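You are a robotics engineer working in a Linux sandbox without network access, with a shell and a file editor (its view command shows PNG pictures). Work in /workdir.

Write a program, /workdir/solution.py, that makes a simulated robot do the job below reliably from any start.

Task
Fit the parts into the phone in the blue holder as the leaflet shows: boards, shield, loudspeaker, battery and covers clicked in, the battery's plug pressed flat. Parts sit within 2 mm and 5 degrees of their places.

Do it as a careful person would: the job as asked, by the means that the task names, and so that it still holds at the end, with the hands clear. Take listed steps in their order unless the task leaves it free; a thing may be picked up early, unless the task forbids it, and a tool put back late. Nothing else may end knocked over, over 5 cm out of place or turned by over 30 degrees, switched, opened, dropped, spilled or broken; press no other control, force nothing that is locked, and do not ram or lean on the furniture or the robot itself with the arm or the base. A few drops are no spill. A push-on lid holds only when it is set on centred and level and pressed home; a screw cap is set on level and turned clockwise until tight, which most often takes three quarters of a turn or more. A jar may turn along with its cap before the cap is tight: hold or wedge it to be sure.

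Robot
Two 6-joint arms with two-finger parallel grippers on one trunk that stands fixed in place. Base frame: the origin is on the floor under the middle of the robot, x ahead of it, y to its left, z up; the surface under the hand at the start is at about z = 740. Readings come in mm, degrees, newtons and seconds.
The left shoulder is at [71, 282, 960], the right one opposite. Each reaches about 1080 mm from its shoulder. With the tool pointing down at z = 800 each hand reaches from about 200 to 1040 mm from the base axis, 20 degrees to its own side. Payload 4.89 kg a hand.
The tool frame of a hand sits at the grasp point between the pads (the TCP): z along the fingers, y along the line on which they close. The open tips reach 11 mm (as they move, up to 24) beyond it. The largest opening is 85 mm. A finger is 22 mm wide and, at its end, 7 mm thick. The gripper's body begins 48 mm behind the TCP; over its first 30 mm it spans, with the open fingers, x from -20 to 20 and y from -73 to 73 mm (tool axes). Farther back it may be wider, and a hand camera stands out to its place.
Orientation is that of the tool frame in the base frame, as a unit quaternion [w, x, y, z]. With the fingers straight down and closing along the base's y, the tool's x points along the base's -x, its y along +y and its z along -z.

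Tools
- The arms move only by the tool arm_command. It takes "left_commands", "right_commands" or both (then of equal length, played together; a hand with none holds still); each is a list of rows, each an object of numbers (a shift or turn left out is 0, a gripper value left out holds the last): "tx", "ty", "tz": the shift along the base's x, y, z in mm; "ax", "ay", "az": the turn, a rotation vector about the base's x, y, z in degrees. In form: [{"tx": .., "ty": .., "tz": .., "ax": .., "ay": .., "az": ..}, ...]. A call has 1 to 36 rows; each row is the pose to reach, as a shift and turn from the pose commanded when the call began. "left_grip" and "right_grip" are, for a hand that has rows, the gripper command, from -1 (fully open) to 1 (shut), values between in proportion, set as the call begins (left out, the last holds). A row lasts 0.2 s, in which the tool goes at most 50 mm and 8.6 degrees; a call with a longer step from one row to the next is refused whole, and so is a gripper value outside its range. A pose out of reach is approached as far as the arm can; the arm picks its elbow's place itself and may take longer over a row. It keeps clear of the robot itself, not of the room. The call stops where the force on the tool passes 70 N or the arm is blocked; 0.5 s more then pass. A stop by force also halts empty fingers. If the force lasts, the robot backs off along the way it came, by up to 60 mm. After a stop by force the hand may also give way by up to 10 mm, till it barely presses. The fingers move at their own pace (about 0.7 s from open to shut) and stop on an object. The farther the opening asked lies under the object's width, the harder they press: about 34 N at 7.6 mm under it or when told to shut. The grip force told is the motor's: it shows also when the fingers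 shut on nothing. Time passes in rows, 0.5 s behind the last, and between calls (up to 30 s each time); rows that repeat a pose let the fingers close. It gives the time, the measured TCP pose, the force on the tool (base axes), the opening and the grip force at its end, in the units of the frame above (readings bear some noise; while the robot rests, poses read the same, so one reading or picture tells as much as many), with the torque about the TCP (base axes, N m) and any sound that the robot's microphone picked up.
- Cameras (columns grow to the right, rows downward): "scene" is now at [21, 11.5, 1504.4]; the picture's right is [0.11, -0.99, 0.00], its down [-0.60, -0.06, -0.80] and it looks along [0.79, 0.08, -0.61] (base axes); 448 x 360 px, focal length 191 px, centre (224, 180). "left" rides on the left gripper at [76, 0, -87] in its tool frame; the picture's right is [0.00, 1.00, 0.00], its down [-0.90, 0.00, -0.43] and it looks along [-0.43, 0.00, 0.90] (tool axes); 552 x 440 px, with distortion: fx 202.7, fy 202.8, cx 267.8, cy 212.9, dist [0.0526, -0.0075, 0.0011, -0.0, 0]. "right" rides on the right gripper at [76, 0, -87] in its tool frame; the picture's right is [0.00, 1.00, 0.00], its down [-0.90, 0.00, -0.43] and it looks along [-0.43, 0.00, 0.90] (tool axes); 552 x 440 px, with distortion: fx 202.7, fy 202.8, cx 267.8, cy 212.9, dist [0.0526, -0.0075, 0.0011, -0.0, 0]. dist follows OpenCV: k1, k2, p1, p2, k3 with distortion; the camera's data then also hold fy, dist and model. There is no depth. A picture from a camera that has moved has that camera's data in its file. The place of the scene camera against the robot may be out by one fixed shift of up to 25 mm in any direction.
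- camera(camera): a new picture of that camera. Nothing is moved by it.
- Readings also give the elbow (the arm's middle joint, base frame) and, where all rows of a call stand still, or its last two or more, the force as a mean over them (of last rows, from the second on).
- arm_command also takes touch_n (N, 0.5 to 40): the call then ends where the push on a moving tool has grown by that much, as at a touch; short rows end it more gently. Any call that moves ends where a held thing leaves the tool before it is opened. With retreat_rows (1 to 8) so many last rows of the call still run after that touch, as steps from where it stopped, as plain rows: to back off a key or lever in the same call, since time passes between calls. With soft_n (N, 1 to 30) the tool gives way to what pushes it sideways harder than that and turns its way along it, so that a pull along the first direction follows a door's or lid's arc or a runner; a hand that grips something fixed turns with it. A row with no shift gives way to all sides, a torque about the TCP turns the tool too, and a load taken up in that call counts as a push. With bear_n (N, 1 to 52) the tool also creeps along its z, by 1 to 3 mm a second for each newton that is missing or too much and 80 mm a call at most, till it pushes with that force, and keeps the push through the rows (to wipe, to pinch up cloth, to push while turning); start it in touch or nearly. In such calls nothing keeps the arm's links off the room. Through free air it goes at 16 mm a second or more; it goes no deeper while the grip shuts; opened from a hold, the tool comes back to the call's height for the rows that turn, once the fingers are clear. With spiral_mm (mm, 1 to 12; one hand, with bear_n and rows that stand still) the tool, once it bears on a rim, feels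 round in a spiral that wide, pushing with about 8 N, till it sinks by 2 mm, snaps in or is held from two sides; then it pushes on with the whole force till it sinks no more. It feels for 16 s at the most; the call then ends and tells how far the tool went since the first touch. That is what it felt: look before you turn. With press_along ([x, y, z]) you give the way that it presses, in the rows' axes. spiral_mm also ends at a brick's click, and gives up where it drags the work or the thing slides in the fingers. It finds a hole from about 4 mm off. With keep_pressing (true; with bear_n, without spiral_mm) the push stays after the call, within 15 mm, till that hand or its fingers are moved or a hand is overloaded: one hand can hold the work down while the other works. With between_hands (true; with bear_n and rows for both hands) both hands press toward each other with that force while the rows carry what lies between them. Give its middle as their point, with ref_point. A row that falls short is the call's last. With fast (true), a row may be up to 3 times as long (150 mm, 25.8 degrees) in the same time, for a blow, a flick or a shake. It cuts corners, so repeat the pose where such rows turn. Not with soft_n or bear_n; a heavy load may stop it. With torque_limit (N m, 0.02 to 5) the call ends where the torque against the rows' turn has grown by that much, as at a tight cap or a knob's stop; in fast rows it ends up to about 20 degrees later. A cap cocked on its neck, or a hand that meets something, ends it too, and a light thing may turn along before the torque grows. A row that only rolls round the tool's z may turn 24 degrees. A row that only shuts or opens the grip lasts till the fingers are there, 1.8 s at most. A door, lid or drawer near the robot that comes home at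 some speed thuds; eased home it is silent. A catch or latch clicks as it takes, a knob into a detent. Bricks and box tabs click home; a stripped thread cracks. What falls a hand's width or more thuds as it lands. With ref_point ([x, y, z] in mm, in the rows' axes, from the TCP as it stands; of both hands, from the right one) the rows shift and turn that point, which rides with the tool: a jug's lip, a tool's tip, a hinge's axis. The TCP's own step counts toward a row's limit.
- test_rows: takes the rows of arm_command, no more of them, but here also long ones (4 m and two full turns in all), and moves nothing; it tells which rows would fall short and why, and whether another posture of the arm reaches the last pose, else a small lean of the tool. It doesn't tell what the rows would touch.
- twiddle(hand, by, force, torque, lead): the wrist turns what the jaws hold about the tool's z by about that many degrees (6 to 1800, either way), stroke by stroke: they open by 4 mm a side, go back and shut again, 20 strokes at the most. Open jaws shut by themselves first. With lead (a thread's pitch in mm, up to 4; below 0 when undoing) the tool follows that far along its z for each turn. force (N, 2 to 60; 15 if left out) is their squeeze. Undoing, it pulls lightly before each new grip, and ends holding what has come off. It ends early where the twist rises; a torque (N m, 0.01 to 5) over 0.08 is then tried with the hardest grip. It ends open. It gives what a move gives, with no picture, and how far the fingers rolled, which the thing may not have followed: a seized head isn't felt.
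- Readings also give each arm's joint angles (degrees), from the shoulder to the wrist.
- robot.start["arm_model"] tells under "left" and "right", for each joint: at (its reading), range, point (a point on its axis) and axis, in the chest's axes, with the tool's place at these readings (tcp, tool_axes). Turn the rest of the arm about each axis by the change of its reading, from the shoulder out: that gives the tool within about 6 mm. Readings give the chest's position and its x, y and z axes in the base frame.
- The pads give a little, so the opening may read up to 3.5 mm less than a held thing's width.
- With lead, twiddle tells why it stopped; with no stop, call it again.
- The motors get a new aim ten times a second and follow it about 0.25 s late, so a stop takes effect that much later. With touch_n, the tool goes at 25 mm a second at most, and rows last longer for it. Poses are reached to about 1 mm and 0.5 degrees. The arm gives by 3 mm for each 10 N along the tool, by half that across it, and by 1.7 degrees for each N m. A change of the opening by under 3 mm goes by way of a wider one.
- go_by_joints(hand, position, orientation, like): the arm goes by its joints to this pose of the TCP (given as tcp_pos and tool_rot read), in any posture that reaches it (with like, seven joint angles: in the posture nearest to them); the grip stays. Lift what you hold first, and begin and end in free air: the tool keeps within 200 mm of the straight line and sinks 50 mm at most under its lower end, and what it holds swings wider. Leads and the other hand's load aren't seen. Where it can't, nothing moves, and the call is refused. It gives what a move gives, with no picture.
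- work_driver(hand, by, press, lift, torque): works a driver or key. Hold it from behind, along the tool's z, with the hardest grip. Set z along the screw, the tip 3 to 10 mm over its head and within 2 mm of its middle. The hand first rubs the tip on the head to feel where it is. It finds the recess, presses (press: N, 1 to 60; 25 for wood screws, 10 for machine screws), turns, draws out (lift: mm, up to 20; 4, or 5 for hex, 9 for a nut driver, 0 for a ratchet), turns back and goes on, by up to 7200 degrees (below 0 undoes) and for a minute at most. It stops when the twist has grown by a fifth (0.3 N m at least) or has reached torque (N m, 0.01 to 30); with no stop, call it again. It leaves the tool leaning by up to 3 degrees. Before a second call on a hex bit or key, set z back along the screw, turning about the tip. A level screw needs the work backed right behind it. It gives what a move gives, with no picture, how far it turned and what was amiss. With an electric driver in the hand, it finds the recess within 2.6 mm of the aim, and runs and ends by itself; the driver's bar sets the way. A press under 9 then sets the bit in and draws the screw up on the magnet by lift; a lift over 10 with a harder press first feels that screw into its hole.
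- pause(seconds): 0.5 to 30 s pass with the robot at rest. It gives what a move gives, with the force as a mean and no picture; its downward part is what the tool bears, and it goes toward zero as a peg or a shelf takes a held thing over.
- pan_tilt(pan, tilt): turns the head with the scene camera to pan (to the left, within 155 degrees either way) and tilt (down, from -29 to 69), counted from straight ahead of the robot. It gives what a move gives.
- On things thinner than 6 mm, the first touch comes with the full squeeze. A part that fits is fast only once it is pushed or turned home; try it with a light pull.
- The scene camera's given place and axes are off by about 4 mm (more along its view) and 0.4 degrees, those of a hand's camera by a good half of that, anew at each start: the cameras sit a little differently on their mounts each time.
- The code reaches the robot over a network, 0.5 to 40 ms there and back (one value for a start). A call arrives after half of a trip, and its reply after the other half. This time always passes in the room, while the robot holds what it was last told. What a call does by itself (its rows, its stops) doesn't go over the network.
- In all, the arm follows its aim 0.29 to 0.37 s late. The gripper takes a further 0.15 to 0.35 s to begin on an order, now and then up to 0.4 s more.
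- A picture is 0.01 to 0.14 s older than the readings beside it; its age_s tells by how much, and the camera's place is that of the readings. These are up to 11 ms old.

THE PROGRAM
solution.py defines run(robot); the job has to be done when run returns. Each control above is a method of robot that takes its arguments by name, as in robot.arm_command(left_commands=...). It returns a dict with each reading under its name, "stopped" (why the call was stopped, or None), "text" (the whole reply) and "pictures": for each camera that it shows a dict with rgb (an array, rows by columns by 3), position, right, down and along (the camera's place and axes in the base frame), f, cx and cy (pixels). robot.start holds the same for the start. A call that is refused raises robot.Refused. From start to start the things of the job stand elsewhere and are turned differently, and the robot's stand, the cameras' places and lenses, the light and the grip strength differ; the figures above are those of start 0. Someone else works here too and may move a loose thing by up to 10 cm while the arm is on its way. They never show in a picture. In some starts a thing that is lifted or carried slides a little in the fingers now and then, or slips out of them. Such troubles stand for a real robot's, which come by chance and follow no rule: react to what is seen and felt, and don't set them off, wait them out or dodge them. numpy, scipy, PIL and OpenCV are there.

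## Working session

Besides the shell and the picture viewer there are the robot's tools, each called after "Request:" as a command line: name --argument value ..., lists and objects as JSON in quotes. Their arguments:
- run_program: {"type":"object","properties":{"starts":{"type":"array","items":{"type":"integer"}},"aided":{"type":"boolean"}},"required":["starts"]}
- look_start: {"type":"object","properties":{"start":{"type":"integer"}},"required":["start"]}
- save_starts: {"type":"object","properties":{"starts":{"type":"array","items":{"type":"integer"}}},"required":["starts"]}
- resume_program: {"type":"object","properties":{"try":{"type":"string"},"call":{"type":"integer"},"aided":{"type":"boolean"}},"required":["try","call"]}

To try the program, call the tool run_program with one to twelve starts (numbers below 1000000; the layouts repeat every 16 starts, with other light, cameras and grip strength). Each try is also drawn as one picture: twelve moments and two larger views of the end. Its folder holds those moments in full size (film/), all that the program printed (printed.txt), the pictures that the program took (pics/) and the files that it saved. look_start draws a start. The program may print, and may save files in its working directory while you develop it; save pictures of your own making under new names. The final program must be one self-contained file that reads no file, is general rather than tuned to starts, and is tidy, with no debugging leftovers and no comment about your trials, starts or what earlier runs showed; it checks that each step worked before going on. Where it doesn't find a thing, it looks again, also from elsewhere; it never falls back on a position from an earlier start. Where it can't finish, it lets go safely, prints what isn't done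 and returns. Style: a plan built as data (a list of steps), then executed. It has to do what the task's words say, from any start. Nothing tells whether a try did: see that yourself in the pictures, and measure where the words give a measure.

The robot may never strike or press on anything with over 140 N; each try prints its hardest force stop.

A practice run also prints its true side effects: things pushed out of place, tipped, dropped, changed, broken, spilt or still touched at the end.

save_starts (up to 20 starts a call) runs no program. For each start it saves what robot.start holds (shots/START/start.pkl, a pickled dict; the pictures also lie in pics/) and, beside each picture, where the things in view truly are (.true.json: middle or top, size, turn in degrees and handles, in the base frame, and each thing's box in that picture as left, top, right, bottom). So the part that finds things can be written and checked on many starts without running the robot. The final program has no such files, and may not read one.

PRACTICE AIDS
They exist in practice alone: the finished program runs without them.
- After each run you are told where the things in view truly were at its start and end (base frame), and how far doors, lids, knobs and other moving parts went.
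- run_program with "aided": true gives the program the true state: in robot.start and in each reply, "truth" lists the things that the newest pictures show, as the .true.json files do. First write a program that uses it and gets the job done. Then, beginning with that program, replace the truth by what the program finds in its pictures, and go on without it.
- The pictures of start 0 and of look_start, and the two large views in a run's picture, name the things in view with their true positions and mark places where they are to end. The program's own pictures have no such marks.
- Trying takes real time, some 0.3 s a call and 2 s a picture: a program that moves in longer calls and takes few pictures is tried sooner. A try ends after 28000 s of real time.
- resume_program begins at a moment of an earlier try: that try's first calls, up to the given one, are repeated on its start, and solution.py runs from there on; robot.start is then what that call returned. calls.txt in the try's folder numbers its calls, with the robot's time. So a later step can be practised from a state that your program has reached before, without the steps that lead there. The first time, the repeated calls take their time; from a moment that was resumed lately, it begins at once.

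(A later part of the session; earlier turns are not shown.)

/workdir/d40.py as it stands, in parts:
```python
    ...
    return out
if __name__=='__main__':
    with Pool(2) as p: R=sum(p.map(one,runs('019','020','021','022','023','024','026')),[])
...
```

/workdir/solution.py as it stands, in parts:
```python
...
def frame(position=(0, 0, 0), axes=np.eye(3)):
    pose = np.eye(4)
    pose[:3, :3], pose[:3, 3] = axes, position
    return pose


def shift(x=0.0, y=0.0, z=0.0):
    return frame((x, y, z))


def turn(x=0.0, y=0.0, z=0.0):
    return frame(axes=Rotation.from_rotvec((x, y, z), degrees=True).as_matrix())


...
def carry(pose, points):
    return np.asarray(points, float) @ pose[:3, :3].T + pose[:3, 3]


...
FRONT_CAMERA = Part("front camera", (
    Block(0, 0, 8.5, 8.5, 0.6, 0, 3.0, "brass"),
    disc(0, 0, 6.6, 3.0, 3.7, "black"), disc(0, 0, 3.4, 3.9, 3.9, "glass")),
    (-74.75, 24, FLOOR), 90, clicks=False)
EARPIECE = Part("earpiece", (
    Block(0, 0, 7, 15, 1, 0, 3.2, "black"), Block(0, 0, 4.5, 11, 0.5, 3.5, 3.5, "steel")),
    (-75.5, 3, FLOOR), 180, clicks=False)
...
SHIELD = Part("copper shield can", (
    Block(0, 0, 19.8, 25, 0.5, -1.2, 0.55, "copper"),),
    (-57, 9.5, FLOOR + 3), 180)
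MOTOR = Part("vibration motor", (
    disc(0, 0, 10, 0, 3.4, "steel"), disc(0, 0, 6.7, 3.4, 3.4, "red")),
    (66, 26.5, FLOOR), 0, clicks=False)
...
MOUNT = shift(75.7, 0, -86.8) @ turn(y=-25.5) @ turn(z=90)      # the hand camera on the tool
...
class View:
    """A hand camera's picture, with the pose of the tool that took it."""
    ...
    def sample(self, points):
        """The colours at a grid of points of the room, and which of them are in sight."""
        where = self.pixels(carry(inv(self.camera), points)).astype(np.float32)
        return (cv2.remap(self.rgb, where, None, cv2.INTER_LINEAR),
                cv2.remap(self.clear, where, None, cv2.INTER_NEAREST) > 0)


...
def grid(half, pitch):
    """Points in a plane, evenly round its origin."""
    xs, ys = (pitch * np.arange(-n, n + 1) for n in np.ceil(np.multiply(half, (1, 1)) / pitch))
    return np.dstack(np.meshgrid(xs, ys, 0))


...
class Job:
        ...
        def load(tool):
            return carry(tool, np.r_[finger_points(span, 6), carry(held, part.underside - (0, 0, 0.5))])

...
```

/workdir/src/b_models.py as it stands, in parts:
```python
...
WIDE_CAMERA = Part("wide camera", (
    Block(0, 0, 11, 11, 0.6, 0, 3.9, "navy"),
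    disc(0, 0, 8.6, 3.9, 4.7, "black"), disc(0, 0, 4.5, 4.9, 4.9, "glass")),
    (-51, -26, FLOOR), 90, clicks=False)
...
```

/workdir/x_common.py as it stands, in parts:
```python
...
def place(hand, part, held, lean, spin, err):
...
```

Request:
run_program --starts '[100,101,102,103,104,105,106,107,108,109,110,111]'

```text
start 100: the program ran to its end; ended at 762 s after 511 calls; force stops 0; side effects: none; picture: runs/028_start100/film.png
truly, at the start (base frame, mm): main camera middle [729.0, 196.0, 755.0], turned -92.0 degrees; wide camera middle [796.0, 249.0, 755.0], turned -106.0 degrees; front camera middle [721.0, 138.0, 754.0], turned -94.0 degrees; earpiece middle [737.0, 257.0, 754.0], turned -103.0 degrees; vibration motor middle [853.0, 128.0, 754.0], turned -98.0 degrees; main board middle [789.0, 191.0, 754.0], turned -95.0 degrees; copper shield can middle [780.0, 130.0, 752.0], turned -102.0 degrees; charging board middle [906.0, -270.0, 754.0], turned -78.0 degrees; loudspeaker box middle [899.0, -215.0, 754.0], turned -89.0 degrees; yellow-edged phone battery middle [804.0, -265.0, 754.0], turned -81.0 degrees; main board cover middle [863.0, 207.0, 752.0], turned -101.0 degrees; white antenna cover middle [913.0, -327.0, 752.0], turned -79.0 degrees; steel heater tube middle [795.0, 355.0, 789.0], turned -90.0 degrees; knurled ring nut middle [720.0, 365.0, 747.0], turned -90.0 degrees; new heater middle [855.0, 355.0, 782.0], turned -90.0 degrees; small parts board middle [800.0, 186.0, 746.0], turned -98.0 degrees
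truly, at the end (base frame, mm): main camera middle [839.0, 20.0, 756.0], turned -91.0 degrees; wide camera middle [839.0, 0.0, 756.0], turned -90.0 degrees; charging board middle [870.0, -117.0, 755.0], turned -90.0 degrees; loudspeaker box middle [843.0, -117.0, 756.0], turned -91.0 degrees; yellow-edged phone battery middle [865.0, -60.0, 755.0], turned -90.0 degrees; main board cover middle [873.0, 6.0, 757.0], turned -92.0 degrees; white antenna cover middle [877.0, -117.0, 757.0], turned -91.0 degrees; knurled ring nut middle [720.0, 365.0, 747.0], turned -90.0 degrees; steel heater tube middle [795.0, 355.0, 789.0], turned -90.0 degrees; new heater middle [855.0, 355.0, 782.0], turned -90.0 degrees; heater stand middle [855.0, 355.0, 753.0], turned -90.0 degrees; battery parts board middle [861.0, -276.0, 746.0], turned -83.0 degrees; burnt heater middle [915.0, 355.0, 782.0], turned -90.0 degrees; small parts board middle [800.0, 186.0, 746.0], turned -98.0 degrees
truly, parts that move: battery ribbon plug turns from 0 (shut) to 70 (open) degrees: 45 at the start, -2 to 45 on the way, -2 at the end
The main board cover: stopped in row 6 (left hand): the held thing left the tool. Looking again.
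All parts are fitted and the plug is flat.

start 101: the program ran to its end; ended at 778 s after 527 calls; force stops 0; side effects: none; picture: runs/028_start101/film.png
truly, at the start (base frame, mm): main camera middle [798.0, 200.0, 755.0], turned -84.0 degrees; wide camera middle [858.0, 262.0, 755.0], turned -98.0 degrees; earpiece middle [798.0, 262.0, 754.0], turned -95.0 degrees; main board middle [858.0, 204.0, 754.0], turned -87.0 degrees; copper shield can middle [858.0, 142.0, 752.0], turned -94.0 degrees; charging board middle [975.0, -271.0, 754.0], turned -64.0 degrees; loudspeaker box middle [955.0, -220.0, 754.0], turned -75.0 degrees; yellow-edged phone battery middle [875.0, -291.0, 754.0], turned -67.0 degrees; main board cover middle [930.0, 229.0, 752.0], turned -93.0 degrees; white antenna cover middle [996.0, -326.0, 752.0], turned -65.0 degrees; knurled ring nut middle [820.0, 365.0, 747.0], turned -90.0 degrees; steel heater tube middle [895.0, 355.0, 789.0], turned -90.0 degrees; small parts board middle [870.0, 200.0, 746.0], turned -90.0 degrees; new heater middle [955.0, 355.0, 782.0], turned -90.0 degrees; heater stand middle [955.0, 355.0, 753.0], turned -90.0 degrees; burnt heater middle [1015.0, 355.0, 782.0], turned -90.0 degrees
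truly, at the end (base frame, mm): main camera middle [939.0, 20.0, 756.0], turned -91.0 degrees; wide camera middle [939.0, 1.0, 756.0], turned -90.0 degrees; charging board middle [970.0, -116.0, 755.0], turned -89.0 degrees; loudspeaker box middle [943.0, -116.0, 756.0], turned -90.0 degrees; yellow-edged phone battery middle [965.0, -59.0, 755.0], turned -90.0 degrees; main board cover middle [973.0, 7.0, 757.0], turned -90.0 degrees; white antenna cover middle [977.0, -116.0, 757.0], turned -90.0 degrees; steel heater tube middle [895.0, 355.0, 789.0], turned -90.0 degrees
truly, parts that move: battery ribbon plug turns from 0 (shut) to 70 (open) degrees: 45 at the start, -2 to 45 on the way, -1.4 at the end
All parts are fitted and the plug is flat.

start 102: the program ran to its end; ended at 799 s after 559 calls; force stops 0; side effects: none; picture: runs/028_start102/film.png
truly, at the start (base frame, mm): main camera middle [788.0, 123.0, 755.0], turned -90.0 degrees; wide camera middle [854.0, 178.0, 755.0], turned -104.0 degrees; front camera middle [781.0, 66.0, 754.0], turned -92.0 degrees; earpiece middle [794.0, 185.0, 754.0], turned -101.0 degrees; vibration motor middle [913.0, 59.0, 754.0], turned -96.0 degrees; main board middle [848.0, 121.0, 754.0], turned -93.0 degrees; copper shield can middle [841.0, 59.0, 752.0], turned -100.0 degrees; charging board middle [978.0, -315.0, 754.0], turned -73.0 degrees; loudspeaker box middle [967.0, -261.0, 754.0], turned -84.0 degrees; yellow-edged phone battery middle [877.0, -318.0, 754.0], turned -76.0 degrees; main board cover middle [922.0, 139.0, 752.0], turned -99.0 degrees; white antenna cover middle [990.0, -372.0, 752.0], turned -74.0 degrees; knurled ring nut middle [770.0, 315.0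, 747.0], turned -90.0 degrees; steel heater tube middle [845.0, 305.0, 789.0], turned -90.0 degrees; battery parts board middle [934.0, -324.0, 746.0], turned -78.0 degrees; new heater middle [905.0, 305.0, 782.0], turned -90.0 degrees
truly, at the end (base frame, mm): main camera middle [889.0, -31.0, 756.0], turned -90.0 degrees; wide camera middle [888.0, -49.0, 756.0], turned -90.0 degrees; charging board middle [920.0, -166.0, 755.0], turned -89.0 degrees; loudspeaker box middle [893.0, -166.0, 756.0], turned -90.0 degrees; yellow-edged phone battery middle [915.0, -109.0, 755.0], turned -90.0 degrees; main board cover middle [923.0, -43.0, 757.0], turned -90.0 degrees; white antenna cover middle [927.0, -166.0, 757.0], turned -90.0 degrees; knurled ring nut middle [770.0, 315.0, 747.0], turned -90.0 degrees; steel heater tube middle [845.0, 305.0, 789.0], turned -90.0 degrees
truly, parts that move: battery ribbon plug turns from 0 (shut) to 70 (open) degrees: 45 at the start, -2 to 45 on the way, -2 at the end
All parts are fitted and the plug is flat.

start 103: the program ran to its end; ended at 744 s after 476 calls; force stops 0; side effects: none; picture: runs/028_start103/film.png
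truly, at the start (base frame, mm): main camera middle [666.0, 171.0, 755.0], turned -69.0 degrees; wide camera middle [708.0, 246.0, 755.0], turned -83.0 degrees; front camera middle [681.0, 115.0, 754.0], turned -71.0 degrees; earpiece middle [650.0, 231.0, 754.0], turned -80.0 degrees; vibration motor middle [807.0, 156.0, 754.0], turned -75.0 degrees; main board middle [723.0, 190.0, 754.0], turned -72.0 degrees; copper shield can middle [739.0, 130.0, 752.0], turned -79.0 degrees; charging board middle [809.0, -263.0, 754.0], turned -91.0 degrees; loudspeaker box middle [815.0, -208.0, 754.0], turned -102.0 degrees; yellow-edged phone battery middle [711.0, -234.0, 754.0], turned -94.0 degrees; main board cover middle [786.0, 234.0, 752.0], turned -78.0 degrees; white antenna cover middle [803.0, -320.0, 752.0], turned -92.0 degrees; steel heater tube middle [745.0, 355.0, 789.0], turned -90.0 degrees; knurled ring nut middle [670.0, 365.0, 747.0], turned -90.0 degrees; battery parts board middle [764.0, -258.0, 746.0], turned -96.0 degrees; small parts board middle [736.0, 189.0, 746.0], turned -75.0 degrees
truly, at the end (base frame, mm): main camera middle [789.0, 20.0, 756.0], turned -90.0 degrees; wide camera middle [789.0, 1.0, 756.0], turned -91.0 degrees; charging board middle [820.0, -116.0, 755.0], turned -90.0 degrees; loudspeaker box middle [793.0, -116.0, 756.0], turned -90.0 degrees; yellow-edged phone battery middle [815.0, -59.0, 755.0], turned -90.0 degrees; main board cover middle [823.0, 7.0, 757.0], turned -90.0 degrees; white antenna cover middle [827.0, -116.0, 757.0], turned -90.0 degrees; knurled ring nut middle [670.0, 365.0, 747.0], turned -90.0 degrees; steel heater tube middle [745.0, 355.0, 789.0], turned -90.0 degrees; new heater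 middle [805.0, 355.0, 782.0], turned -90.0 degrees; heater stand middle [805.0, 355.0, 753.0], turned -90.0 degrees; battery parts board middle [764.0, -258.0, 746.0], turned -96.0 degrees; burnt heater middle [865.0, 355.0, 782.0], turned -90.0 degrees; small parts board middle [736.0, 189.0, 746.0], turned -75.0 degrees; purple cloth middle [835.0, -628.0, 761.0], its own corners [[761.0, -582.0, 747.0], [826.0, -646.0, 740.0], [792.0, -677.0, 758.0], [861.0, -537.0, 742.0]], 24% lying open; red scrap tray middle [815.0, 675.0, 754.0], turned -87.0 degrees
truly, parts that move: battery ribbon plug turns from 0 (shut) to 70 (open) degrees: 45 at the start, -2 to 45 on the way, -1.8 at the end
All parts are fitted and the plug is flat.

start 104: the program ran to its end; ended at 831 s after 529 calls; force stops 0; side effects: none; picture: runs/028_start104/film.png
truly, at the start (base frame, mm): main camera middle [654.0, 57.0, 755.0], turned -75.0 degrees; wide camera middle [704.0, 128.0, 755.0], turned -89.0 degrees; earpiece middle [645.0, 119.0, 754.0], turned -86.0 degrees; main board middle [713.0, 70.0, 754.0], turned -78.0 degrees; copper shield can middle [722.0, 9.0, 752.0], turned -85.0 degrees; charging board middle [786.0, -392.0, 754.0], turned -92.0 degrees; loudspeaker box middle [793.0, -338.0, 754.0], turned -103.0 degrees; yellow-edged phone battery middle [689.0, -362.0, 754.0], turned -95.0 degrees; main board cover middle [780.0, 107.0, 752.0], turned -84.0 degrees; white antenna cover middle [779.0, -450.0, 752.0], turned -93.0 degrees; steel heater tube middle [745.0, 255.0, 789.0], turned -90.0 degrees; knurled ring nut middle [670.0, 265.0, 747.0], turned -90.0 degrees; new heater middle [805.0, 255.0, 782.0], turned -90.0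 degrees; small parts board middle [725.0, 68.0, 746.0], turned -81.0 degrees; battery parts board middle [741.0, -387.0, 746.0], turned -97.0 degrees; heater stand middle [805.0, 255.0, 753.0], turned -90.0 degrees
truly, at the end (base frame, mm): main camera middle [789.0, -80.0, 756.0], turned -90.0 degrees; wide camera middle [789.0, -99.0, 756.0], turned -92.0 degrees; charging board middle [820.0, -216.0, 755.0], turned -89.0 degrees; loudspeaker box middle [793.0, -216.0, 756.0], turned -90.0 degrees; yellow-edged phone battery middle [815.0, -159.0, 755.0], turned -90.0 degrees; main board cover middle [823.0, -93.0, 757.0], turned -90.0 degrees; white antenna cover middle [827.0, -216.0, 757.0], turned -90.0 degrees; battery parts board middle [741.0, -387.0, 746.0], turned -97.0 degrees; knurled ring nut middle [670.0, 265.0, 747.0], turned -90.0 degrees; steel heater tube middle [745.0, 255.0, 789.0], turned -90.0 degrees; new heater middle [805.0, 255.0, 782.0], turned -90.0 degrees; red scrap tray middle [815.0, 575.0, 754.0], turned -87.0 degrees; heater stand middle [805.0, 255.0, 753.0], turned -90.0 degrees; burnt heater middle [865.0, 255.0, 782.0], turned -90.0 degrees
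truly, parts that move: battery ribbon plug turns from 0 (shut) to 70 (open) degrees: 45 at the start, -2 to 45 on the way, -2 at the end
The charging board: stopped in row 13 (right hand): the held thing left the tool. Looking again.
All parts are fitted and the plug is flat.

start 105: the program ran to its end; ended at 1360 s after 822 calls; force stops 0; side effects: none; picture: runs/028_start105/film.png
truly, at the start (base frame, mm): main camera middle [786.0, 235.0, 755.0], turned -74.0 degrees; wide camera middle [835.0, 306.0, 755.0], turned -88.0 degrees; front camera middle [797.0, 178.0, 754.0], turned -76.0 degrees; earpiece middle [776.0, 296.0, 754.0], turned -85.0 degrees; main board middle [845.0, 249.0, 754.0], turned -77.0 degrees; copper shield can middle [856.0, 188.0, 752.0], turned -84.0 degrees; charging board middle [924.0, -224.0, 754.0], turned -72.0 degrees; loudspeaker box middle [911.0, -171.0, 754.0], turned -83.0 degrees; yellow-edged phone battery middle [823.0, -230.0, 754.0], turned -75.0 degrees; main board cover middle [911.0, 287.0, 752.0], turned -83.0 degrees; white antenna cover middle [938.0, -281.0, 752.0], turned -73.0 degrees; knurled ring nut middle [770.0, 415.0, 747.0], turned -90.0 degrees; steel heater tube middle [845.0, 405.0, 789.0], turned -90.0 degrees; new heater middle [905.0, 405.0, 782.0], turned -90.0 degrees; heater stand middle [905.0, 405.0, 753.0], turned -90.0 degrees; small parts board middle [857.0, 247.0, 746.0], turned -80.0 degrees
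truly, at the end (base frame, mm): main camera middle [888.0, 70.0, 756.0], turned -90.0 degrees; wide camera middle [889.0, 51.0, 756.0], turned -90.0 degrees; charging board middle [920.0, -66.0, 755.0], turned -90.0 degrees; loudspeaker box middle [893.0, -66.0, 756.0], turned -90.0 degrees; yellow-edged phone battery middle [915.0, -9.0, 755.0], turned -90.0 degrees; main board cover middle [923.0, 57.0, 757.0], turned -90.0 degrees; white antenna cover middle [927.0, -66.0, 757.0], turned -90.0 degrees; steel heater tube middle [845.0, 405.0, 789.0], turned -90.0 degrees; heater stand middle [905.0, 405.0, 753.0], turned -90.0 degrees; small parts board middle [857.0, 247.0, 746.0], turned -80.0 degrees
truly, parts that move: battery ribbon plug turns from 0 (shut) to 70 (open) degrees: 45 at the start, -2 to 45 on the way, 1.6 at the end
The main camera: stopped in row 14 (left hand): the held thing left the tool. Looking again.
The vibration motor: stopped in row 8 (left hand): the held thing left the tool. Looking again.
The wide camera: the fingers do not get down behind it. Looking again.
The wide camera: the fingers do not get down behind it. Looking again.
The wide camera: the fingers do not get down behind it. Looking again.
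The wide camera: the fingers do not get down behind it. Looking again.
All parts are fitted and the plug is flat.

start 106: the program ran to its end; ended at 803 s after 558 calls; force stops 0; side effects: none; picture: runs/028_start106/film.png
truly, at the start (base frame, mm): main camera middle [769.0, 143.0, 755.0], turned -86.0 degrees; wide camera middle [831.0, 203.0, 755.0], turned -100.0 degrees; front camera middle [768.0, 85.0, 754.0], turned -88.0 degrees; earpiece middle [771.0, 205.0, 754.0], turned -97.0 degrees; vibration motor middle [900.0, 89.0, 754.0], turned -92.0 degrees; main board middle [829.0, 145.0, 754.0], turned -89.0 degrees; copper shield can middle [828.0, 83.0, 752.0], turned -96.0 degrees; charging board middle [861.0, -338.0, 754.0], turned -74.0 degrees; loudspeaker box middle [850.0, -284.0, 754.0], turned -85.0 degrees; yellow-edged phone battery middle [759.0, -339.0, 754.0], turned -77.0 degrees; main board cover middle [902.0, 169.0, 752.0], turned -95.0 degrees; white antenna cover middle [872.0, -395.0, 752.0], turned -75.0 degrees; battery ribbon plug middle [756.0, -291.0, 761.0], turned to 45.0 degrees (shut 0.0, open 70.0); battery parts board middle [816.0, -347.0, 746.0], turned -79.0 degrees; empty phone frame middle [865.0, -100.0, 754.0], turned -90.0 degrees; steel heater tube middle [795.0, 305.0, 789.0], turned -90.0 degrees
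truly, at the end (base frame, mm): main camera middle [839.0, -31.0, 756.0], turned -90.0 degrees; wide camera middle [839.0, -49.0, 756.0], turned -90.0 degrees; charging board middle [870.0, -167.0, 755.0], turned -90.0 degrees; loudspeaker box middle [843.0, -167.0, 756.0], turned -90.0 degrees; yellow-edged phone battery middle [865.0, -110.0, 755.0], turned -90.0 degrees; main board cover middle [873.0, -44.0, 757.0], turned -90.0 degrees; white antenna cover middle [877.0, -167.0, 757.0], turned -91.0 degrees; knurled ring nut middle [720.0, 315.0, 747.0], turned -90.0 degrees; steel heater tube middle [795.0, 305.0, 789.0], turned -90.0 degrees; battery parts board middle [816.0, -347.0, 746.0], turned -79.0 degrees; heater stand middle [855.0, 305.0, 753.0], turned -90.0 degrees; red scrap tray middle [865.0, 625.0, 754.0], turned -87.0 degrees
truly, parts that move: battery ribbon plug turns from 0 (shut) to 70 (open) degrees: 45 at the start, -2 to 45 on the way, -2 at the end
All parts are fitted and the plug is flat.

start 107: the program ran to its end; ended at 736 s after 464 calls; force stops 0; side effects: none; picture: runs/028_start107/film.png
truly, at the start (base frame, mm): main camera middle [660.0, 157.0, 755.0], turned -90.0 degrees; wide camera middle [726.0, 212.0, 755.0], turned -104.0 degrees; front camera middle [654.0, 99.0, 754.0], turned -92.0 degrees; earpiece middle [666.0, 218.0, 754.0], turned -101.0 degrees; main board middle [720.0, 155.0, 754.0], turned -93.0 degrees; copper shield can middle [714.0, 93.0, 752.0], turned -100.0 degrees; charging board middle [772.0, -347.0, 754.0], turned -65.0 degrees; loudspeaker box middle [753.0, -296.0, 754.0], turned -76.0 degrees; yellow-edged phone battery middle [672.0, -365.0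, 754.0], turned -68.0 degrees; main board cover middle [794.0, 173.0, 752.0], turned -99.0 degrees; white antenna cover middle [792.0, -402.0, 752.0], turned -66.0 degrees; steel heater tube middle [695.0, 305.0, 789.0], turned -90.0 degrees; new heater middle [755.0, 305.0, 782.0], turned -90.0 degrees; knurled ring nut middle [620.0, 315.0, 747.0], turned -90.0 degrees; burnt heater middle [815.0, 305.0, 782.0], turned -90.0 degrees; heater stand middle [755.0, 305.0, 753.0], turned -90.0 degrees
truly, at the end (base frame, mm): main camera middle [739.0, -30.0, 756.0], turned -90.0 degrees; wide camera middle [739.0, -49.0, 756.0], turned -90.0 degrees; charging board middle [770.0, -166.0, 755.0], turned -90.0 degrees; loudspeaker box middle [743.0, -166.0, 756.0], turned -90.0 degrees; yellow-edged phone battery middle [765.0, -109.0, 755.0], turned -90.0 degrees; main board cover middle [773.0, -43.0, 757.0], turned -90.0 degrees; white antenna cover middle [777.0, -166.0, 757.0], turned -90.0 degrees; knurled ring nut middle [620.0, 315.0, 747.0], turned -90.0 degrees; steel heater tube middle [695.0, 305.0, 789.0], turned -90.0 degrees; battery parts board middle [730.0, -363.0, 746.0], turned -70.0 degrees; new heater middle [755.0, 305.0, 782.0], turned -90.0 degrees; heater stand middle [755.0, 305.0, 753.0], turned -90.0 degrees; burnt heater middle [815.0, 305.0, 782.0], turned -90.0 degrees; red scrap tray middle [765.0, 625.0, 754.0], turned -87.0 degrees; purple cloth middle [785.0, -678.0, 761.0], its own corners [[711.0, -631.0, 747.0], [776.0, -696.0, 740.0], [742.0, -726.0, 758.0], [811.0, -587.0, 742.0]], 24% lying open; small parts board middle [731.0, 149.0, 746.0], turned -96.0 degrees
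truly, parts that move: battery ribbon plug turns from 0 (shut) to 70 (open) degrees: 45 at the start, -2 to 45 on the way, -2 at the end
All parts are fitted and the plug is flat.

start 108: the program ran to its end; ended at 767 s after 517 calls; force stops 0; side effects: none; picture: runs/028_start108/film.png
truly, at the start (base frame, mm): main camera middle [674.0, 314.0, 755.0], turned -102.0 degrees; wide camera middle [750.0, 355.0, 755.0], turned -116.0 degrees; front camera middle [657.0, 259.0, 754.0], turned -104.0 degrees; earpiece middle [693.0, 373.0, 754.0], turned -113.0 degrees; vibration motor middle [785.0, 226.0, 754.0], turned -108.0 degrees; main board middle [733.0, 300.0, 754.0], turned -105.0 degrees; copper shield can middle [714.0, 240.0, 752.0], turned -112.0 degrees; charging board middle [790.0, -182.0, 754.0], turned -68.0 degrees; loudspeaker box middle [773.0, -129.0, 754.0], turned -79.0 degrees; yellow-edged phone battery middle [689.0, -195.0, 754.0], turned -71.0 degrees; main board cover middle [809.0, 303.0, 752.0], turned -111.0 degrees; white antenna cover middle [807.0, -237.0, 752.0], turned -69.0 degrees; battery parts board middle [747.0, -195.0, 746.0], turned -73.0 degrees; empty phone frame middle [765.0, 50.0, 754.0], turned -90.0 degrees; knurled ring nut middle [620.0, 465.0, 747.0], turned -90.0 degrees; steel heater tube middle [695.0, 455.0, 789.0], turned -90.0 degrees
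truly, at the end (base frame, mm): main camera middle [738.0, 120.0, 756.0], turned -90.0 degrees; wide camera middle [739.0, 100.0, 756.0], turned -90.0 degrees; charging board middle [770.0, -16.0, 755.0], turned -90.0 degrees; loudspeaker box middle [743.0, -17.0, 756.0], turned -90.0 degrees; yellow-edged phone battery middle [765.0, 41.0, 755.0], turned -90.0 degrees; main board cover middle [773.0, 107.0, 757.0], turned -90.0 degrees; white antenna cover middle [777.0, -16.0, 757.0], turned -89.0 degrees; steel heater tube middle [695.0, 455.0, 789.0], turned -90.0 degrees; knurled ring nut middle [620.0, 465.0, 747.0], turned -90.0 degrees; new heater middle [755.0, 455.0, 782.0], turned -90.0 degrees; heater stand middle [755.0, 455.0, 753.0], turned -90.0 degrees; purple cloth middle [785.0, -528.0, 761.0], its own corners [[711.0, -482.0, 747.0], [776.0, -546.0, 740.0], [742.0, -577.0, 758.0], [811.0, -437.0, 742.0]], 24% lying open; burnt heater middle [815.0, 455.0, 782.0], turned -90.0 degrees; small parts board middle [743.0, 292.0, 746.0], turned -108.0 degrees; battery parts board middle [747.0, -195.0, 746.0], turned -73.0 degrees
truly, parts that move: battery ribbon plug turns from 0 (shut) to 70 (open) degrees: 45 at the start, -2 to 45 on the way, -2 at the end
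All parts are fitted and the plug is flat.

start 109: the program ran to its end; ended at 869 s after 568 calls; force stops 0; side effects: none; picture: runs/028_start109/film.png
truly, at the start (base frame, mm): main camera middle [619.0, 261.0, 755.0], turned -103.0 degrees; wide camera middle [696.0, 300.0, 755.0], turned -117.0 degrees; front camera middle [601.0, 206.0, 754.0], turned -105.0 degrees; earpiece middle [639.0, 320.0, 754.0], turned -114.0 degrees; vibration motor middle [729.0, 171.0, 754.0], turned -109.0 degrees; main board middle [678.0, 245.0, 754.0], turned -106.0 degrees; copper shield can middle [658.0, 187.0, 752.0], turned -113.0 degrees; charging board middle [751.0, -238.0, 754.0], turned -83.0 degrees; loudspeaker box middle [749.0, -183.0, 754.0], turned -94.0 degrees; yellow-edged phone battery middle [651.0, -223.0, 754.0], turned -86.0 degrees; main board cover middle [754.0, 247.0, 752.0], turned -112.0 degrees; white antenna cover middle [754.0, -296.0, 752.0], turned -84.0 degrees; steel heater tube middle [695.0, 405.0, 789.0], turned -90.0 degrees; battery ribbon plug middle [655.0, -175.0, 761.0], turned to 45.0 degrees (shut 0.0, open 70.0); knurled ring nut middle [620.0, 415.0, 747.0], turned -90.0 degrees; small parts board middle [688.0, 238.0, 746.0], turned -109.0 degrees
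truly, at the end (base frame, mm): main camera middle [739.0, 70.0, 756.0], turned -90.0 degrees; wide camera middle [739.0, 51.0, 756.0], turned -90.0 degrees; charging board middle [770.0, -67.0, 755.0], turned -90.0 degrees; loudspeaker box middle [743.0, -67.0, 756.0], turned -90.0 degrees; yellow-edged phone battery middle [765.0, -10.0, 755.0], turned -90.0 degrees; main board cover middle [773.0, 56.0, 757.0], turned -90.0 degrees; white antenna cover middle [777.0, -67.0, 757.0], turned -90.0 degrees; steel heater tube middle [695.0, 405.0, 789.0], turned -90.0 degrees; knurled ring nut middle [620.0, 415.0, 747.0], turned -90.0 degrees; new heater middle [755.0, 405.0, 782.0], turned -90.0 degrees; heater stand middle [755.0, 405.0, 753.0], turned -90.0 degrees; small parts board middle [688.0, 238.0, 746.0], turned -109.0 degrees; battery parts board middle [706.0, -239.0, 746.0], turned -88.0 degrees; purple cloth middle [785.0, -578.0, 761.0], its own corners [[711.0, -532.0, 747.0], [776.0, -596.0, 740.0], [742.0, -627.0, 758.0], [811.0, -487.0, 742.0]], 24% lying open; red scrap tray middle [765.0, 725.0, 754.0], turned -87.0 degrees
truly, parts that move: battery ribbon plug turns from 0 (shut) to 70 (open) degrees: 45 at the start, -2 to 45 on the way, -2 at the end
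The front camera: stopped in row 16 (left hand): the held thing left the tool. Looking again.
All parts are fitted and the plug is flat.

start 110: the program ran to its end; ended at 765 s after 497 calls; force stops 0; side effects: none; picture: runs/028_start110/film.png
truly, at the start (base frame, mm): main camera middle [736.0, 245.0, 755.0], turned -74.0 degrees; wide camera middle [784.0, 317.0, 755.0], turned -88.0 degrees; front camera middle [746.0, 188.0, 754.0], turned -76.0 degrees; earpiece middle [725.0, 306.0, 754.0], turned -85.0 degrees; main board middle [794.0, 260.0, 754.0], turned -77.0 degrees; copper shield can middle [805.0, 199.0, 752.0], turned -84.0 degrees; charging board middle [871.0, -185.0, 754.0], turned -86.0 degrees; loudspeaker box middle [872.0, -130.0, 754.0], turned -97.0 degrees; yellow-edged phone battery middle [771.0, -165.0, 754.0], turned -89.0 degrees; main board cover middle [861.0, 298.0, 752.0], turned -83.0 degrees; white antenna cover middle [870.0, -243.0, 752.0], turned -87.0 degrees; steel heater tube middle [795.0, 455.0, 789.0], turned -90.0 degrees; knurled ring nut middle [720.0, 465.0, 747.0], turned -90.0 degrees; new heater middle [855.0, 455.0, 782.0], turned -90.0 degrees; heater stand middle [855.0, 455.0, 753.0], turned -90.0 degrees; burnt heater middle [915.0, 455.0, 782.0], turned -90.0 degrees
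truly, at the end (base frame, mm): main camera middle [839.0, 120.0, 756.0], turned -90.0 degrees; wide camera middle [839.0, 100.0, 756.0], turned -91.0 degrees; charging board middle [870.0, -16.0, 755.0], turned -89.0 degrees; loudspeaker box middle [843.0, -16.0, 756.0], turned -90.0 degrees; yellow-edged phone battery middle [865.0, 41.0, 755.0], turned -90.0 degrees; main board cover middle [873.0, 107.0, 757.0], turned -90.0 degrees; white antenna cover middle [877.0, -16.0, 757.0], turned -91.0 degrees; knurled ring nut middle [720.0, 465.0, 747.0], turned -90.0 degrees; steel heater tube middle [795.0, 455.0, 789.0], turned -90.0 degrees; new heater middle [855.0, 455.0, 782.0], turned -90.0 degrees; heater stand middle [855.0, 455.0, 753.0], turned -90.0 degrees; small parts board middle [807.0, 258.0, 746.0], turned -80.0 degrees; purple cloth middle [885.0, -528.0, 761.0], its own corners [[811.0, -482.0, 747.0], [876.0, -546.0, 740.0], [842.0, -577.0, 758.0], [911.0, -437.0, 742.0]], 24% lying open
truly, parts that move: battery ribbon plug turns from 0 (shut) to 70 (open) degrees: 45 at the start, -2 to 45 on the way, -2 at the end
All parts are fitted and the plug is flat.

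start 111: the program ran to its end; ended at 823 s after 540 calls; force stops 0; side effects: none; picture: runs/028_start111/film.png
truly, at the start (base frame, mm): main camera middle [730.0, 223.0, 755.0], turned -82.0 degrees; wide camera middle [788.0, 288.0, 755.0], turned -96.0 degrees; front camera middle [732.0, 166.0, 754.0], turned -84.0 degrees; earpiece middle [728.0, 285.0, 754.0], turned -93.0 degrees; main board middle [790.0, 230.0, 754.0], turned -85.0 degrees; copper shield can middle [792.0, 168.0, 752.0], turned -92.0 degrees; charging board middle [800.0, -263.0, 754.0], turned -91.0 degrees; loudspeaker box middle [805.0, -208.0, 754.0], turned -102.0 degrees; yellow-edged phone battery middle [702.0, -234.0, 754.0], turned -94.0 degrees; main board cover middle [861.0, 258.0, 752.0], turned -91.0 degrees; white antenna cover middle [793.0, -320.0, 752.0], turned -92.0 degrees; steel heater tube middle [745.0, 405.0, 789.0], turned -90.0 degrees; new heater middle [805.0, 405.0, 782.0], turned -90.0 degrees; knurled ring nut middle [670.0, 415.0, 747.0], turned -90.0 degrees; burnt heater middle [865.0, 405.0, 782.0], turned -90.0 degrees; heater stand middle [805.0, 405.0, 753.0], turned -90.0 degrees
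truly, at the end (base frame, mm): main camera middle [789.0, 70.0, 756.0], turned -90.0 degrees; wide camera middle [789.0, 51.0, 756.0], turned -90.0 degrees; charging board middle [820.0, -67.0, 755.0], turned -89.0 degrees; loudspeaker box middle [793.0, -66.0, 756.0], turned -90.0 degrees; yellow-edged phone battery middle [815.0, -10.0, 755.0], turned -90.0 degrees; main board cover middle [823.0, 56.0, 757.0], turned -90.0 degrees; white antenna cover middle [827.0, -67.0, 757.0], turned -90.0 degrees; knurled ring nut middle [670.0, 415.0, 747.0], turned -90.0 degrees; steel heater tube middle [745.0, 405.0, 789.0], turned -90.0 degrees; heater stand middle [805.0, 405.0, 753.0], turned -90.0 degrees; battery parts board middle [755.0, -258.0, 746.0], turned -96.0 degrees; purple cloth middle [835.0, -578.0, 761.0], its own corners [[761.0, -532.0, 747.0], [826.0, -596.0, 740.0], [792.0, -627.0, 758.0], [861.0, -487.0, 742.0]], 24% lying open; small parts board middle [802.0, 226.0, 746.0], turned -88.0 degrees
truly, parts that move: battery ribbon plug turns from 0 (shut) to 70 (open) degrees: 45 at the start, -2 to 45 on the way, -2 at the end
The main board: stopped in row 4 (left hand): the held thing left the tool. Looking again.
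All parts are fitted and the plug is flat.
```

```bash
cd /workdir && ls runs/028_start105 runs/028_start105/pics | head -14; ls runs/028_start105/pics | wc -l; ls runs/028_start105/pics | tail -4; cat runs/028_start105/pics/$(ls runs/028_start105/pics | grep json | tail -1); tail -5 runs/028_start105/calls.txt | cut -c1-200; grep -c camera runs/028_start105/calls.txt
```

```text
runs/028_start105:
calls.txt
film
film.png
pics
printed.txt
solution.py

runs/028_start105/pics:
000_left.json
000_left.png
000_right.json
000_right.png
000_scene.json
376
873_left.json
873_left.png
875_left.json
875_left.png
{"position": [814.6, 72.4, 886.6], "right": [-0.0017, 1.0, -0.0013], "down": [0.9028, 0.002, 0.43], "along": [0.4301, -0.0004, -0.9028], "f": 202.7, "cx": 267.8, "cy": 212.9, "fy": 202.8, "dist": [0.0526, -0.0075, 0.0011, -0.0, 0], "model": "radial", "age_s": 0.083}818 1351.2 s arm_command
819 1352.9 s arm_command
820 1354.6 s arm_command
821 1355.8 s arm_command
822 1359.7 s arm_command
185
```

```bash
cd /workdir && cat > vf.py <<'E'
# rectified looks at the hidden parts in clean runs: the last picture in which each is seen before its cover is on
import sys,glob,json,cv2,numpy as np,importlib.util
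from solution import *
PH=[(815,-50),(865,50),(765,-50),(915,-100),(865,-50),(965,-50),(915,-100),(815,-50),(815,-150),(915,0),(865,-100),(765,-100),(765,50),(765,0),(865,50),(815,0)]
def pics(r):
    for f in sorted(glob.glob(f'{r}/pics/*.json'),key=lambda f:int(f.split('/')[-1].split('_')[0])):
        if 'scene' in f or 'true' in f: continue
        j=json.load(open(f)); j['file']=f[:-4]+'png'; yield j
def mk(j):
    cam=frame(j['position'],Rotation.from_matrix(np.c_[j['right'],j['down'],j['along']]).as_matrix())
    return View(dict(j,rgb=cv2.imread(j['file'])[...,::-1]),cam@inv(MOUNT),50,MOUNT,1.0)
def rect(v,ph,x,half=(26,40),k=4):
    p=grid(half,1/k)[::-1]+(x,0,6.5); return np.ascontiguousarray(v.sample(carry(ph,p))[0][...,::-1]).astype(np.uint8)
def colour(v,ph,part):
    c,ok=v.sample(carry(ph,grid(2,1)+(part.place[0],part.place[1],6.5))); return c.reshape(-1,3).mean(0),ok.all()
if __name__=='__main__':
    tiles=[]
    for r in sorted(glob.glob(f'runs/{sys.argv[1]}_*')):
        s=int(r.split('start')[1]); ph=shift(*PH[s%16],750)@turn(z=-90); P=[j for j in pics(r) if j['position'][2]<930][::-1]; row=[]
        for part,x,test in ((SHIELD,-57,lambda c:c[0]>1.22*c[1] and c[0]>90),(MOTOR,60,lambda c:c[0]>1.7*c[1])):
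            im=np.zeros((321,209,3),np.uint8)
            for j in P:
                if norm(np.array(j['position'][:2])+(70,0)-carry(ph,part.place)[:2])>(150 if part is SHIELD else 90): continue
                v=mk(j); c,ok=colour(v,ph,part)
                if ok and test(c) and (part is MOTOR or colour(v,ph,FRONT_CAMERA)[1] and colour(v,ph,EARPIECE)[1]):
                    im=rect(v,ph,x); cv2.putText(im,f"{s} {j['file'].split('/')[-1][:4]}",(2,14),0,.5,(0,255,255),1); break
            row.append(im)
        tiles.append(np.hstack(row))
    while len(tiles)%4: tiles.append(tiles[0]*0)
    cv2.imwrite('pics/hidden.png',np.vstack([np.hstack(tiles[i:i+4]) for i in range(0,len(tiles),4)]))
E
python3 vf.py 028; cat > d41.py <<'E'
from vf import *
r='runs/028_start105'; ph=shift(915,0,750)@turn(z=-90); P=list(pics(r))[-42:]; T=[]
for j in P:
    im=rect(mk(j),ph,-57,k=3); cv2.putText(im,j['file'].split('/')[-1][:5],(2,14),0,.5,(0,255,255),1); T.append(im)
T=T[::2]
cv2.imwrite('pics/v105.png',np.vstack([np.hstack(T[i:i+7]) for i in range(0,21,7)]))
E
python3 d41.py
```

```text
(no output)
```

View /workdir/pics/hidden.png

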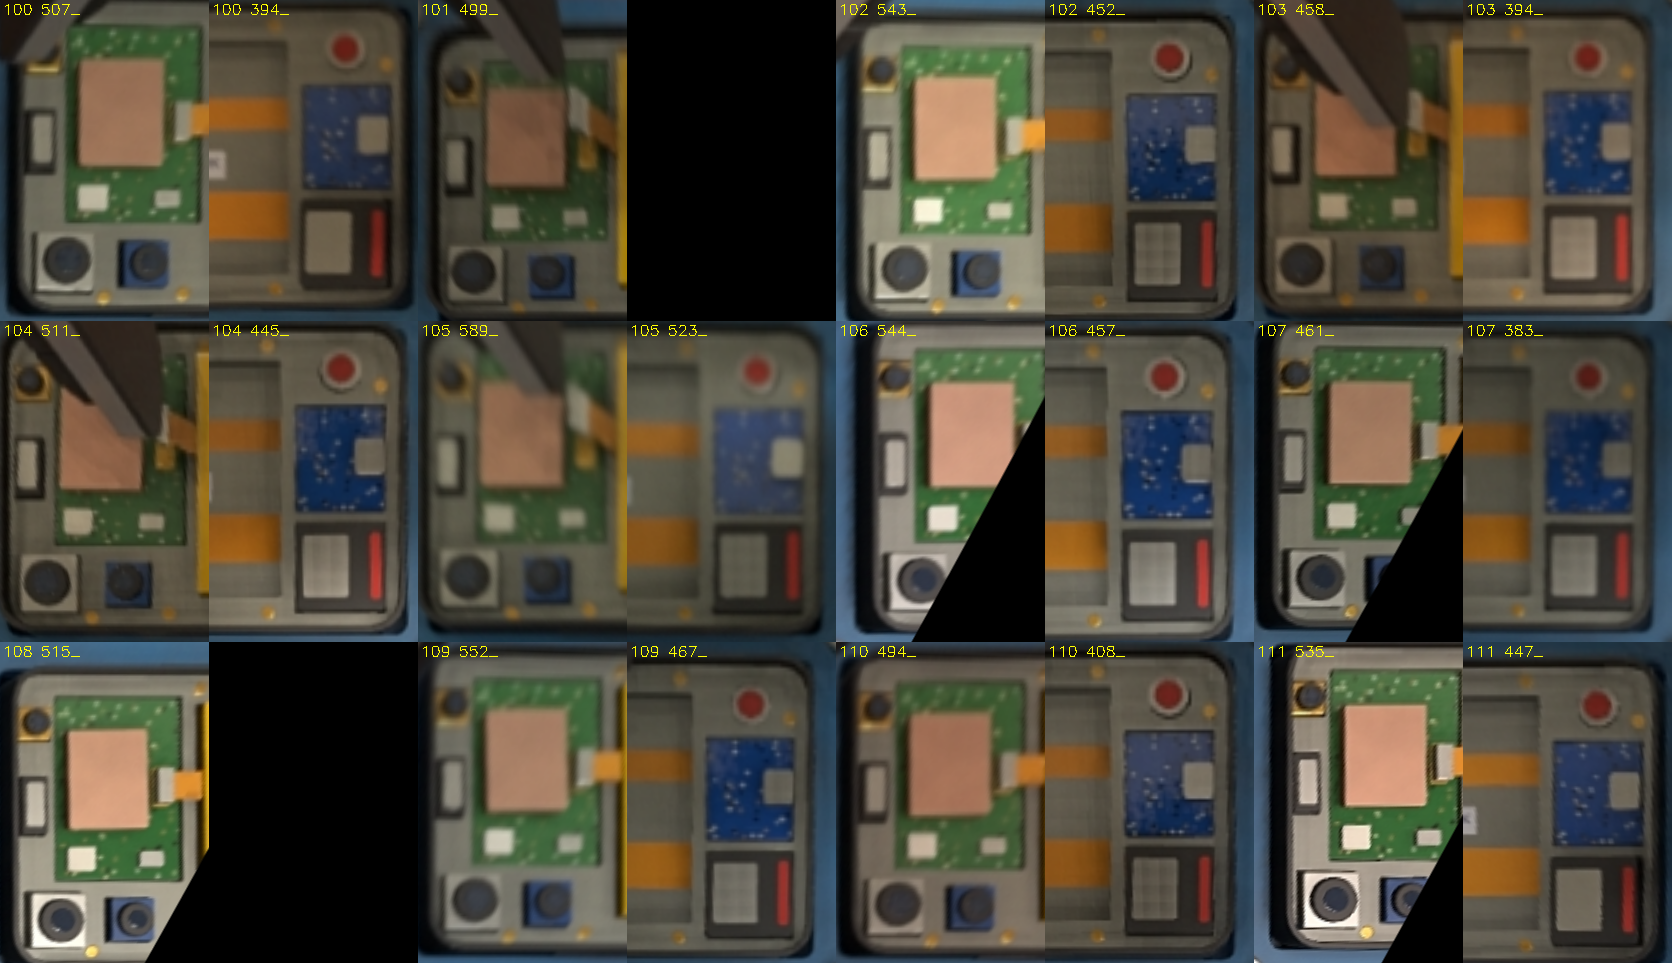

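View /workdir/pics/v105.png

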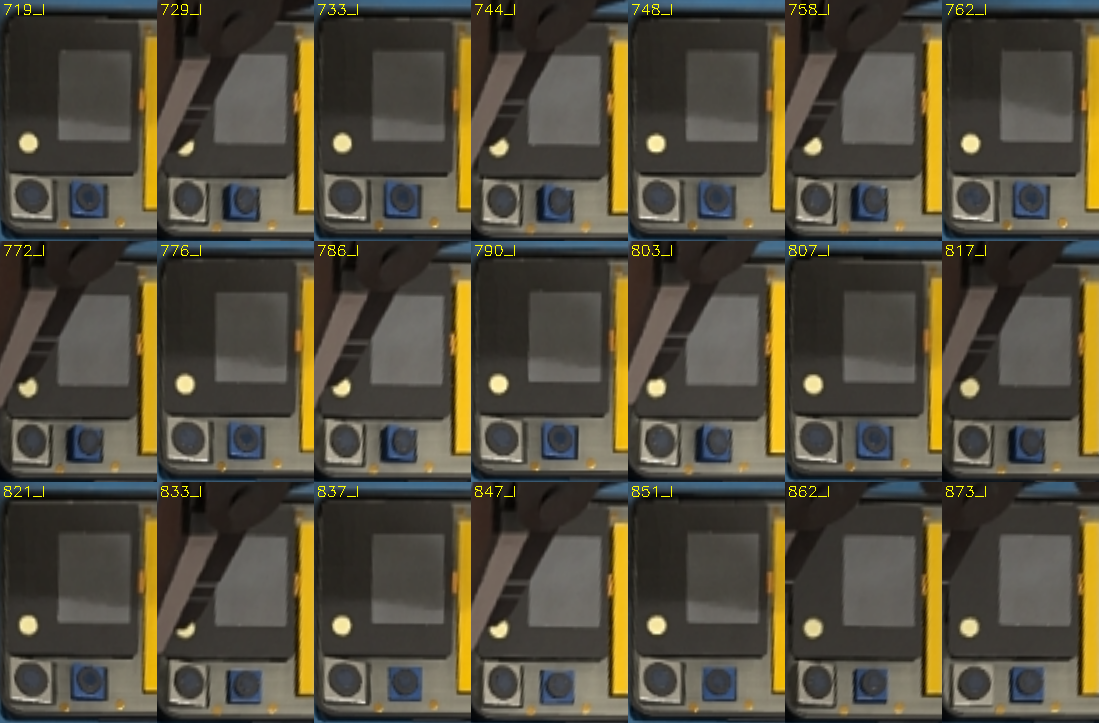

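```bash
cd /workdir && cat > d41.py <<'E'
from vf import *
r='runs/028_start105'; ph=shift(915,0,750)@turn(z=-90); P=[j for j in pics(r) if 585<=int(j['file'].split('/')[-1].split('_')[0])<=720]; T=[]
for j in P:
    im=rect(mk(j),ph,-57,k=3); cv2.putText(im,j['file'].split('/')[-1][:5],(2,14),0,.5,(0,255,255),1); T.append(im)
print(len(T))
while len(T)%8: T.append(T[0]*0)
cv2.imwrite('pics/v105b.png',np.vstack([np.hstack(T[i:i+8]) for i in range(0,len(T),8)]))
E
python3 d41.py; sed -n '545,822p' runs/028_start105/calls.txt | awk '{printf "%s", ($4=="camera"?"C":".")}'; echo
```

```text
27
.......C.C.............C.C.............C..C........C.C.......C.C......C.C.C.C.......C.C.C.C.........C.C.C.C.......C.C.C.C.......C.C.C.C.......C.C.C.C.......C.C.C.C......C.C.C.C.......C.C.C.C.........C.C.C.C.......C.C.C.C........C.C.C.C.......C.C.C.C........C.C.......C.C........
```

View /workdir/pics/v105b.png

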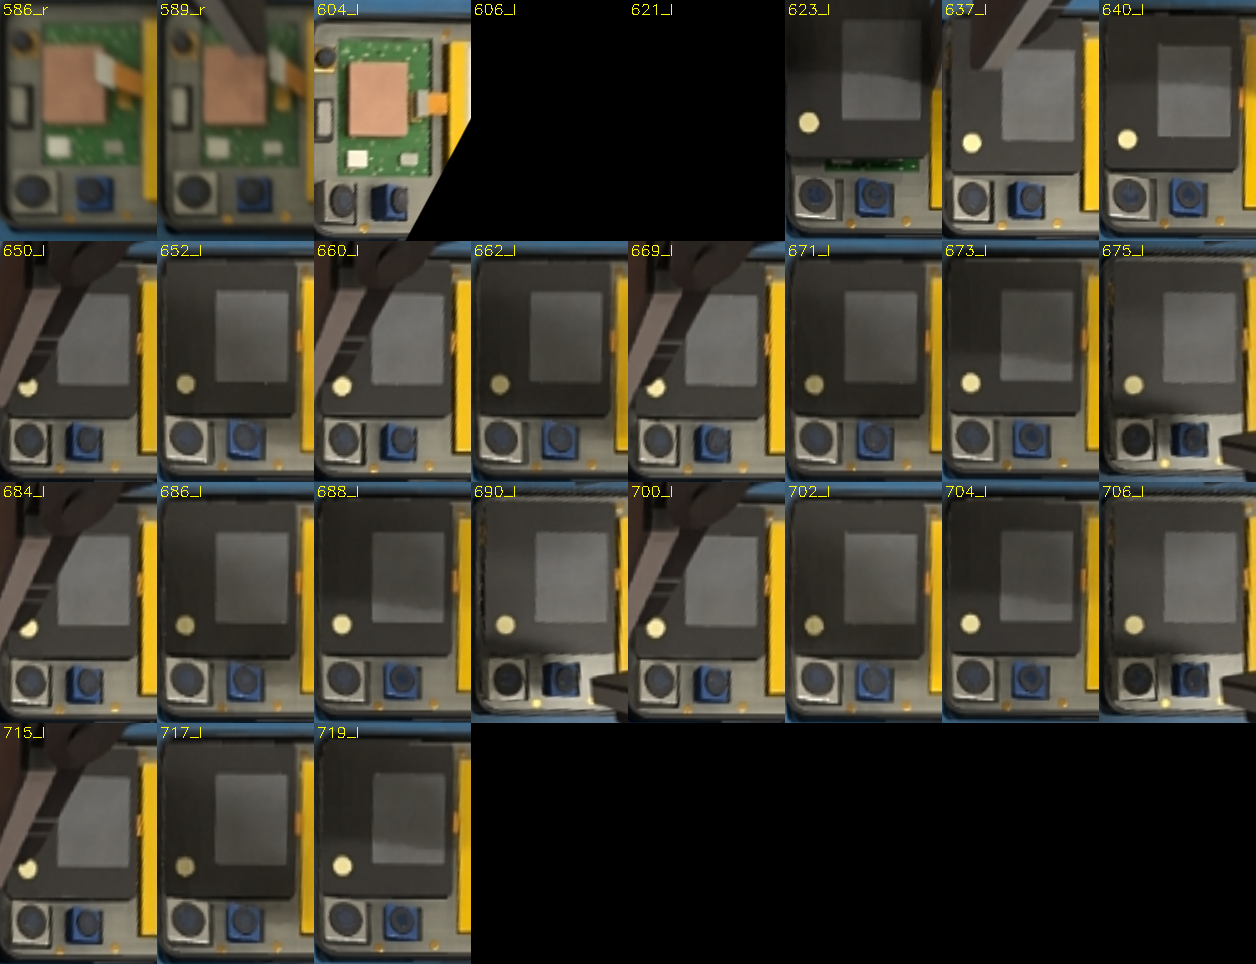

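```bash
cd /workdir && cat > d41.py <<'E'
from vf import *
r='runs/028_start105'; ph=shift(915,0,750)@turn(z=-90); P=[j for j in pics(r) if 150<=int(j['file'].split('/')[-1].split('_')[0])<=345]; T=[]
for j in P:
    v=mk(j)
    if not colour(v,ph,WIDE_CAMERA)[1] or j['position'][2]>930: continue
    im=rect(v,ph,-60,half=(30,40),k=3)[60:]; im=im.copy(); cv2.putText(im,j['file'].split('/')[-1][:5],(2,14),0,.5,(0,255,255),1); T.append(im)
print(len(T)); T=T[:21]
while len(T)%7: T.append(T[0]*0)
cv2.imwrite('pics/v105c.png',np.vstack([np.hstack(T[i:i+7]) for i in range(0,len(T),7)]))
E
python3 d41.py
```

```text
24
```

View /workdir/pics/v105c.png

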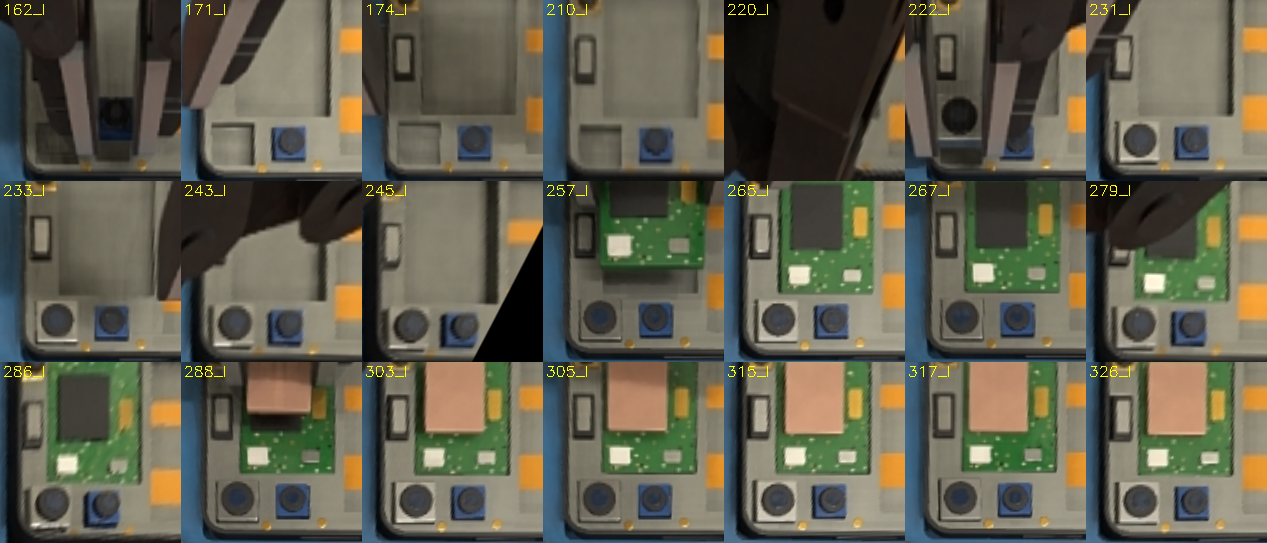

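```bash
cd /workdir && cat > d41.py <<'E'
from vf import *
r='runs/028_start105'; ph=shift(915,0,750)@turn(z=-90); P=[j for j in pics(r) if 170<=int(j['file'].split('/')[-1].split('_')[0])<=655 or int(j['file'].split('/')[-1].split('_')[0])>816]; T=[]
for j in P:
    v=mk(j)
    if not colour(v,ph,WIDE_CAMERA)[1] or j['position'][2]>930 or abs(j['position'][1]-51)>75: continue
    im=rect(v,ph@shift(0,-26),-51,half=(11,11),k=5).copy(); cv2.putText(im,j['file'].split('/')[-1][:5],(2,10),0,.4,(0,255,255),1); T.append(im)
print(len(T))
while len(T)%11: T.append(T[0]*0)
cv2.imwrite('pics/v105d.png',np.vstack([np.hstack(T[i:i+11]) for i in range(0,len(T),11)]))
E
python3 d41.py
```

```text
34
```

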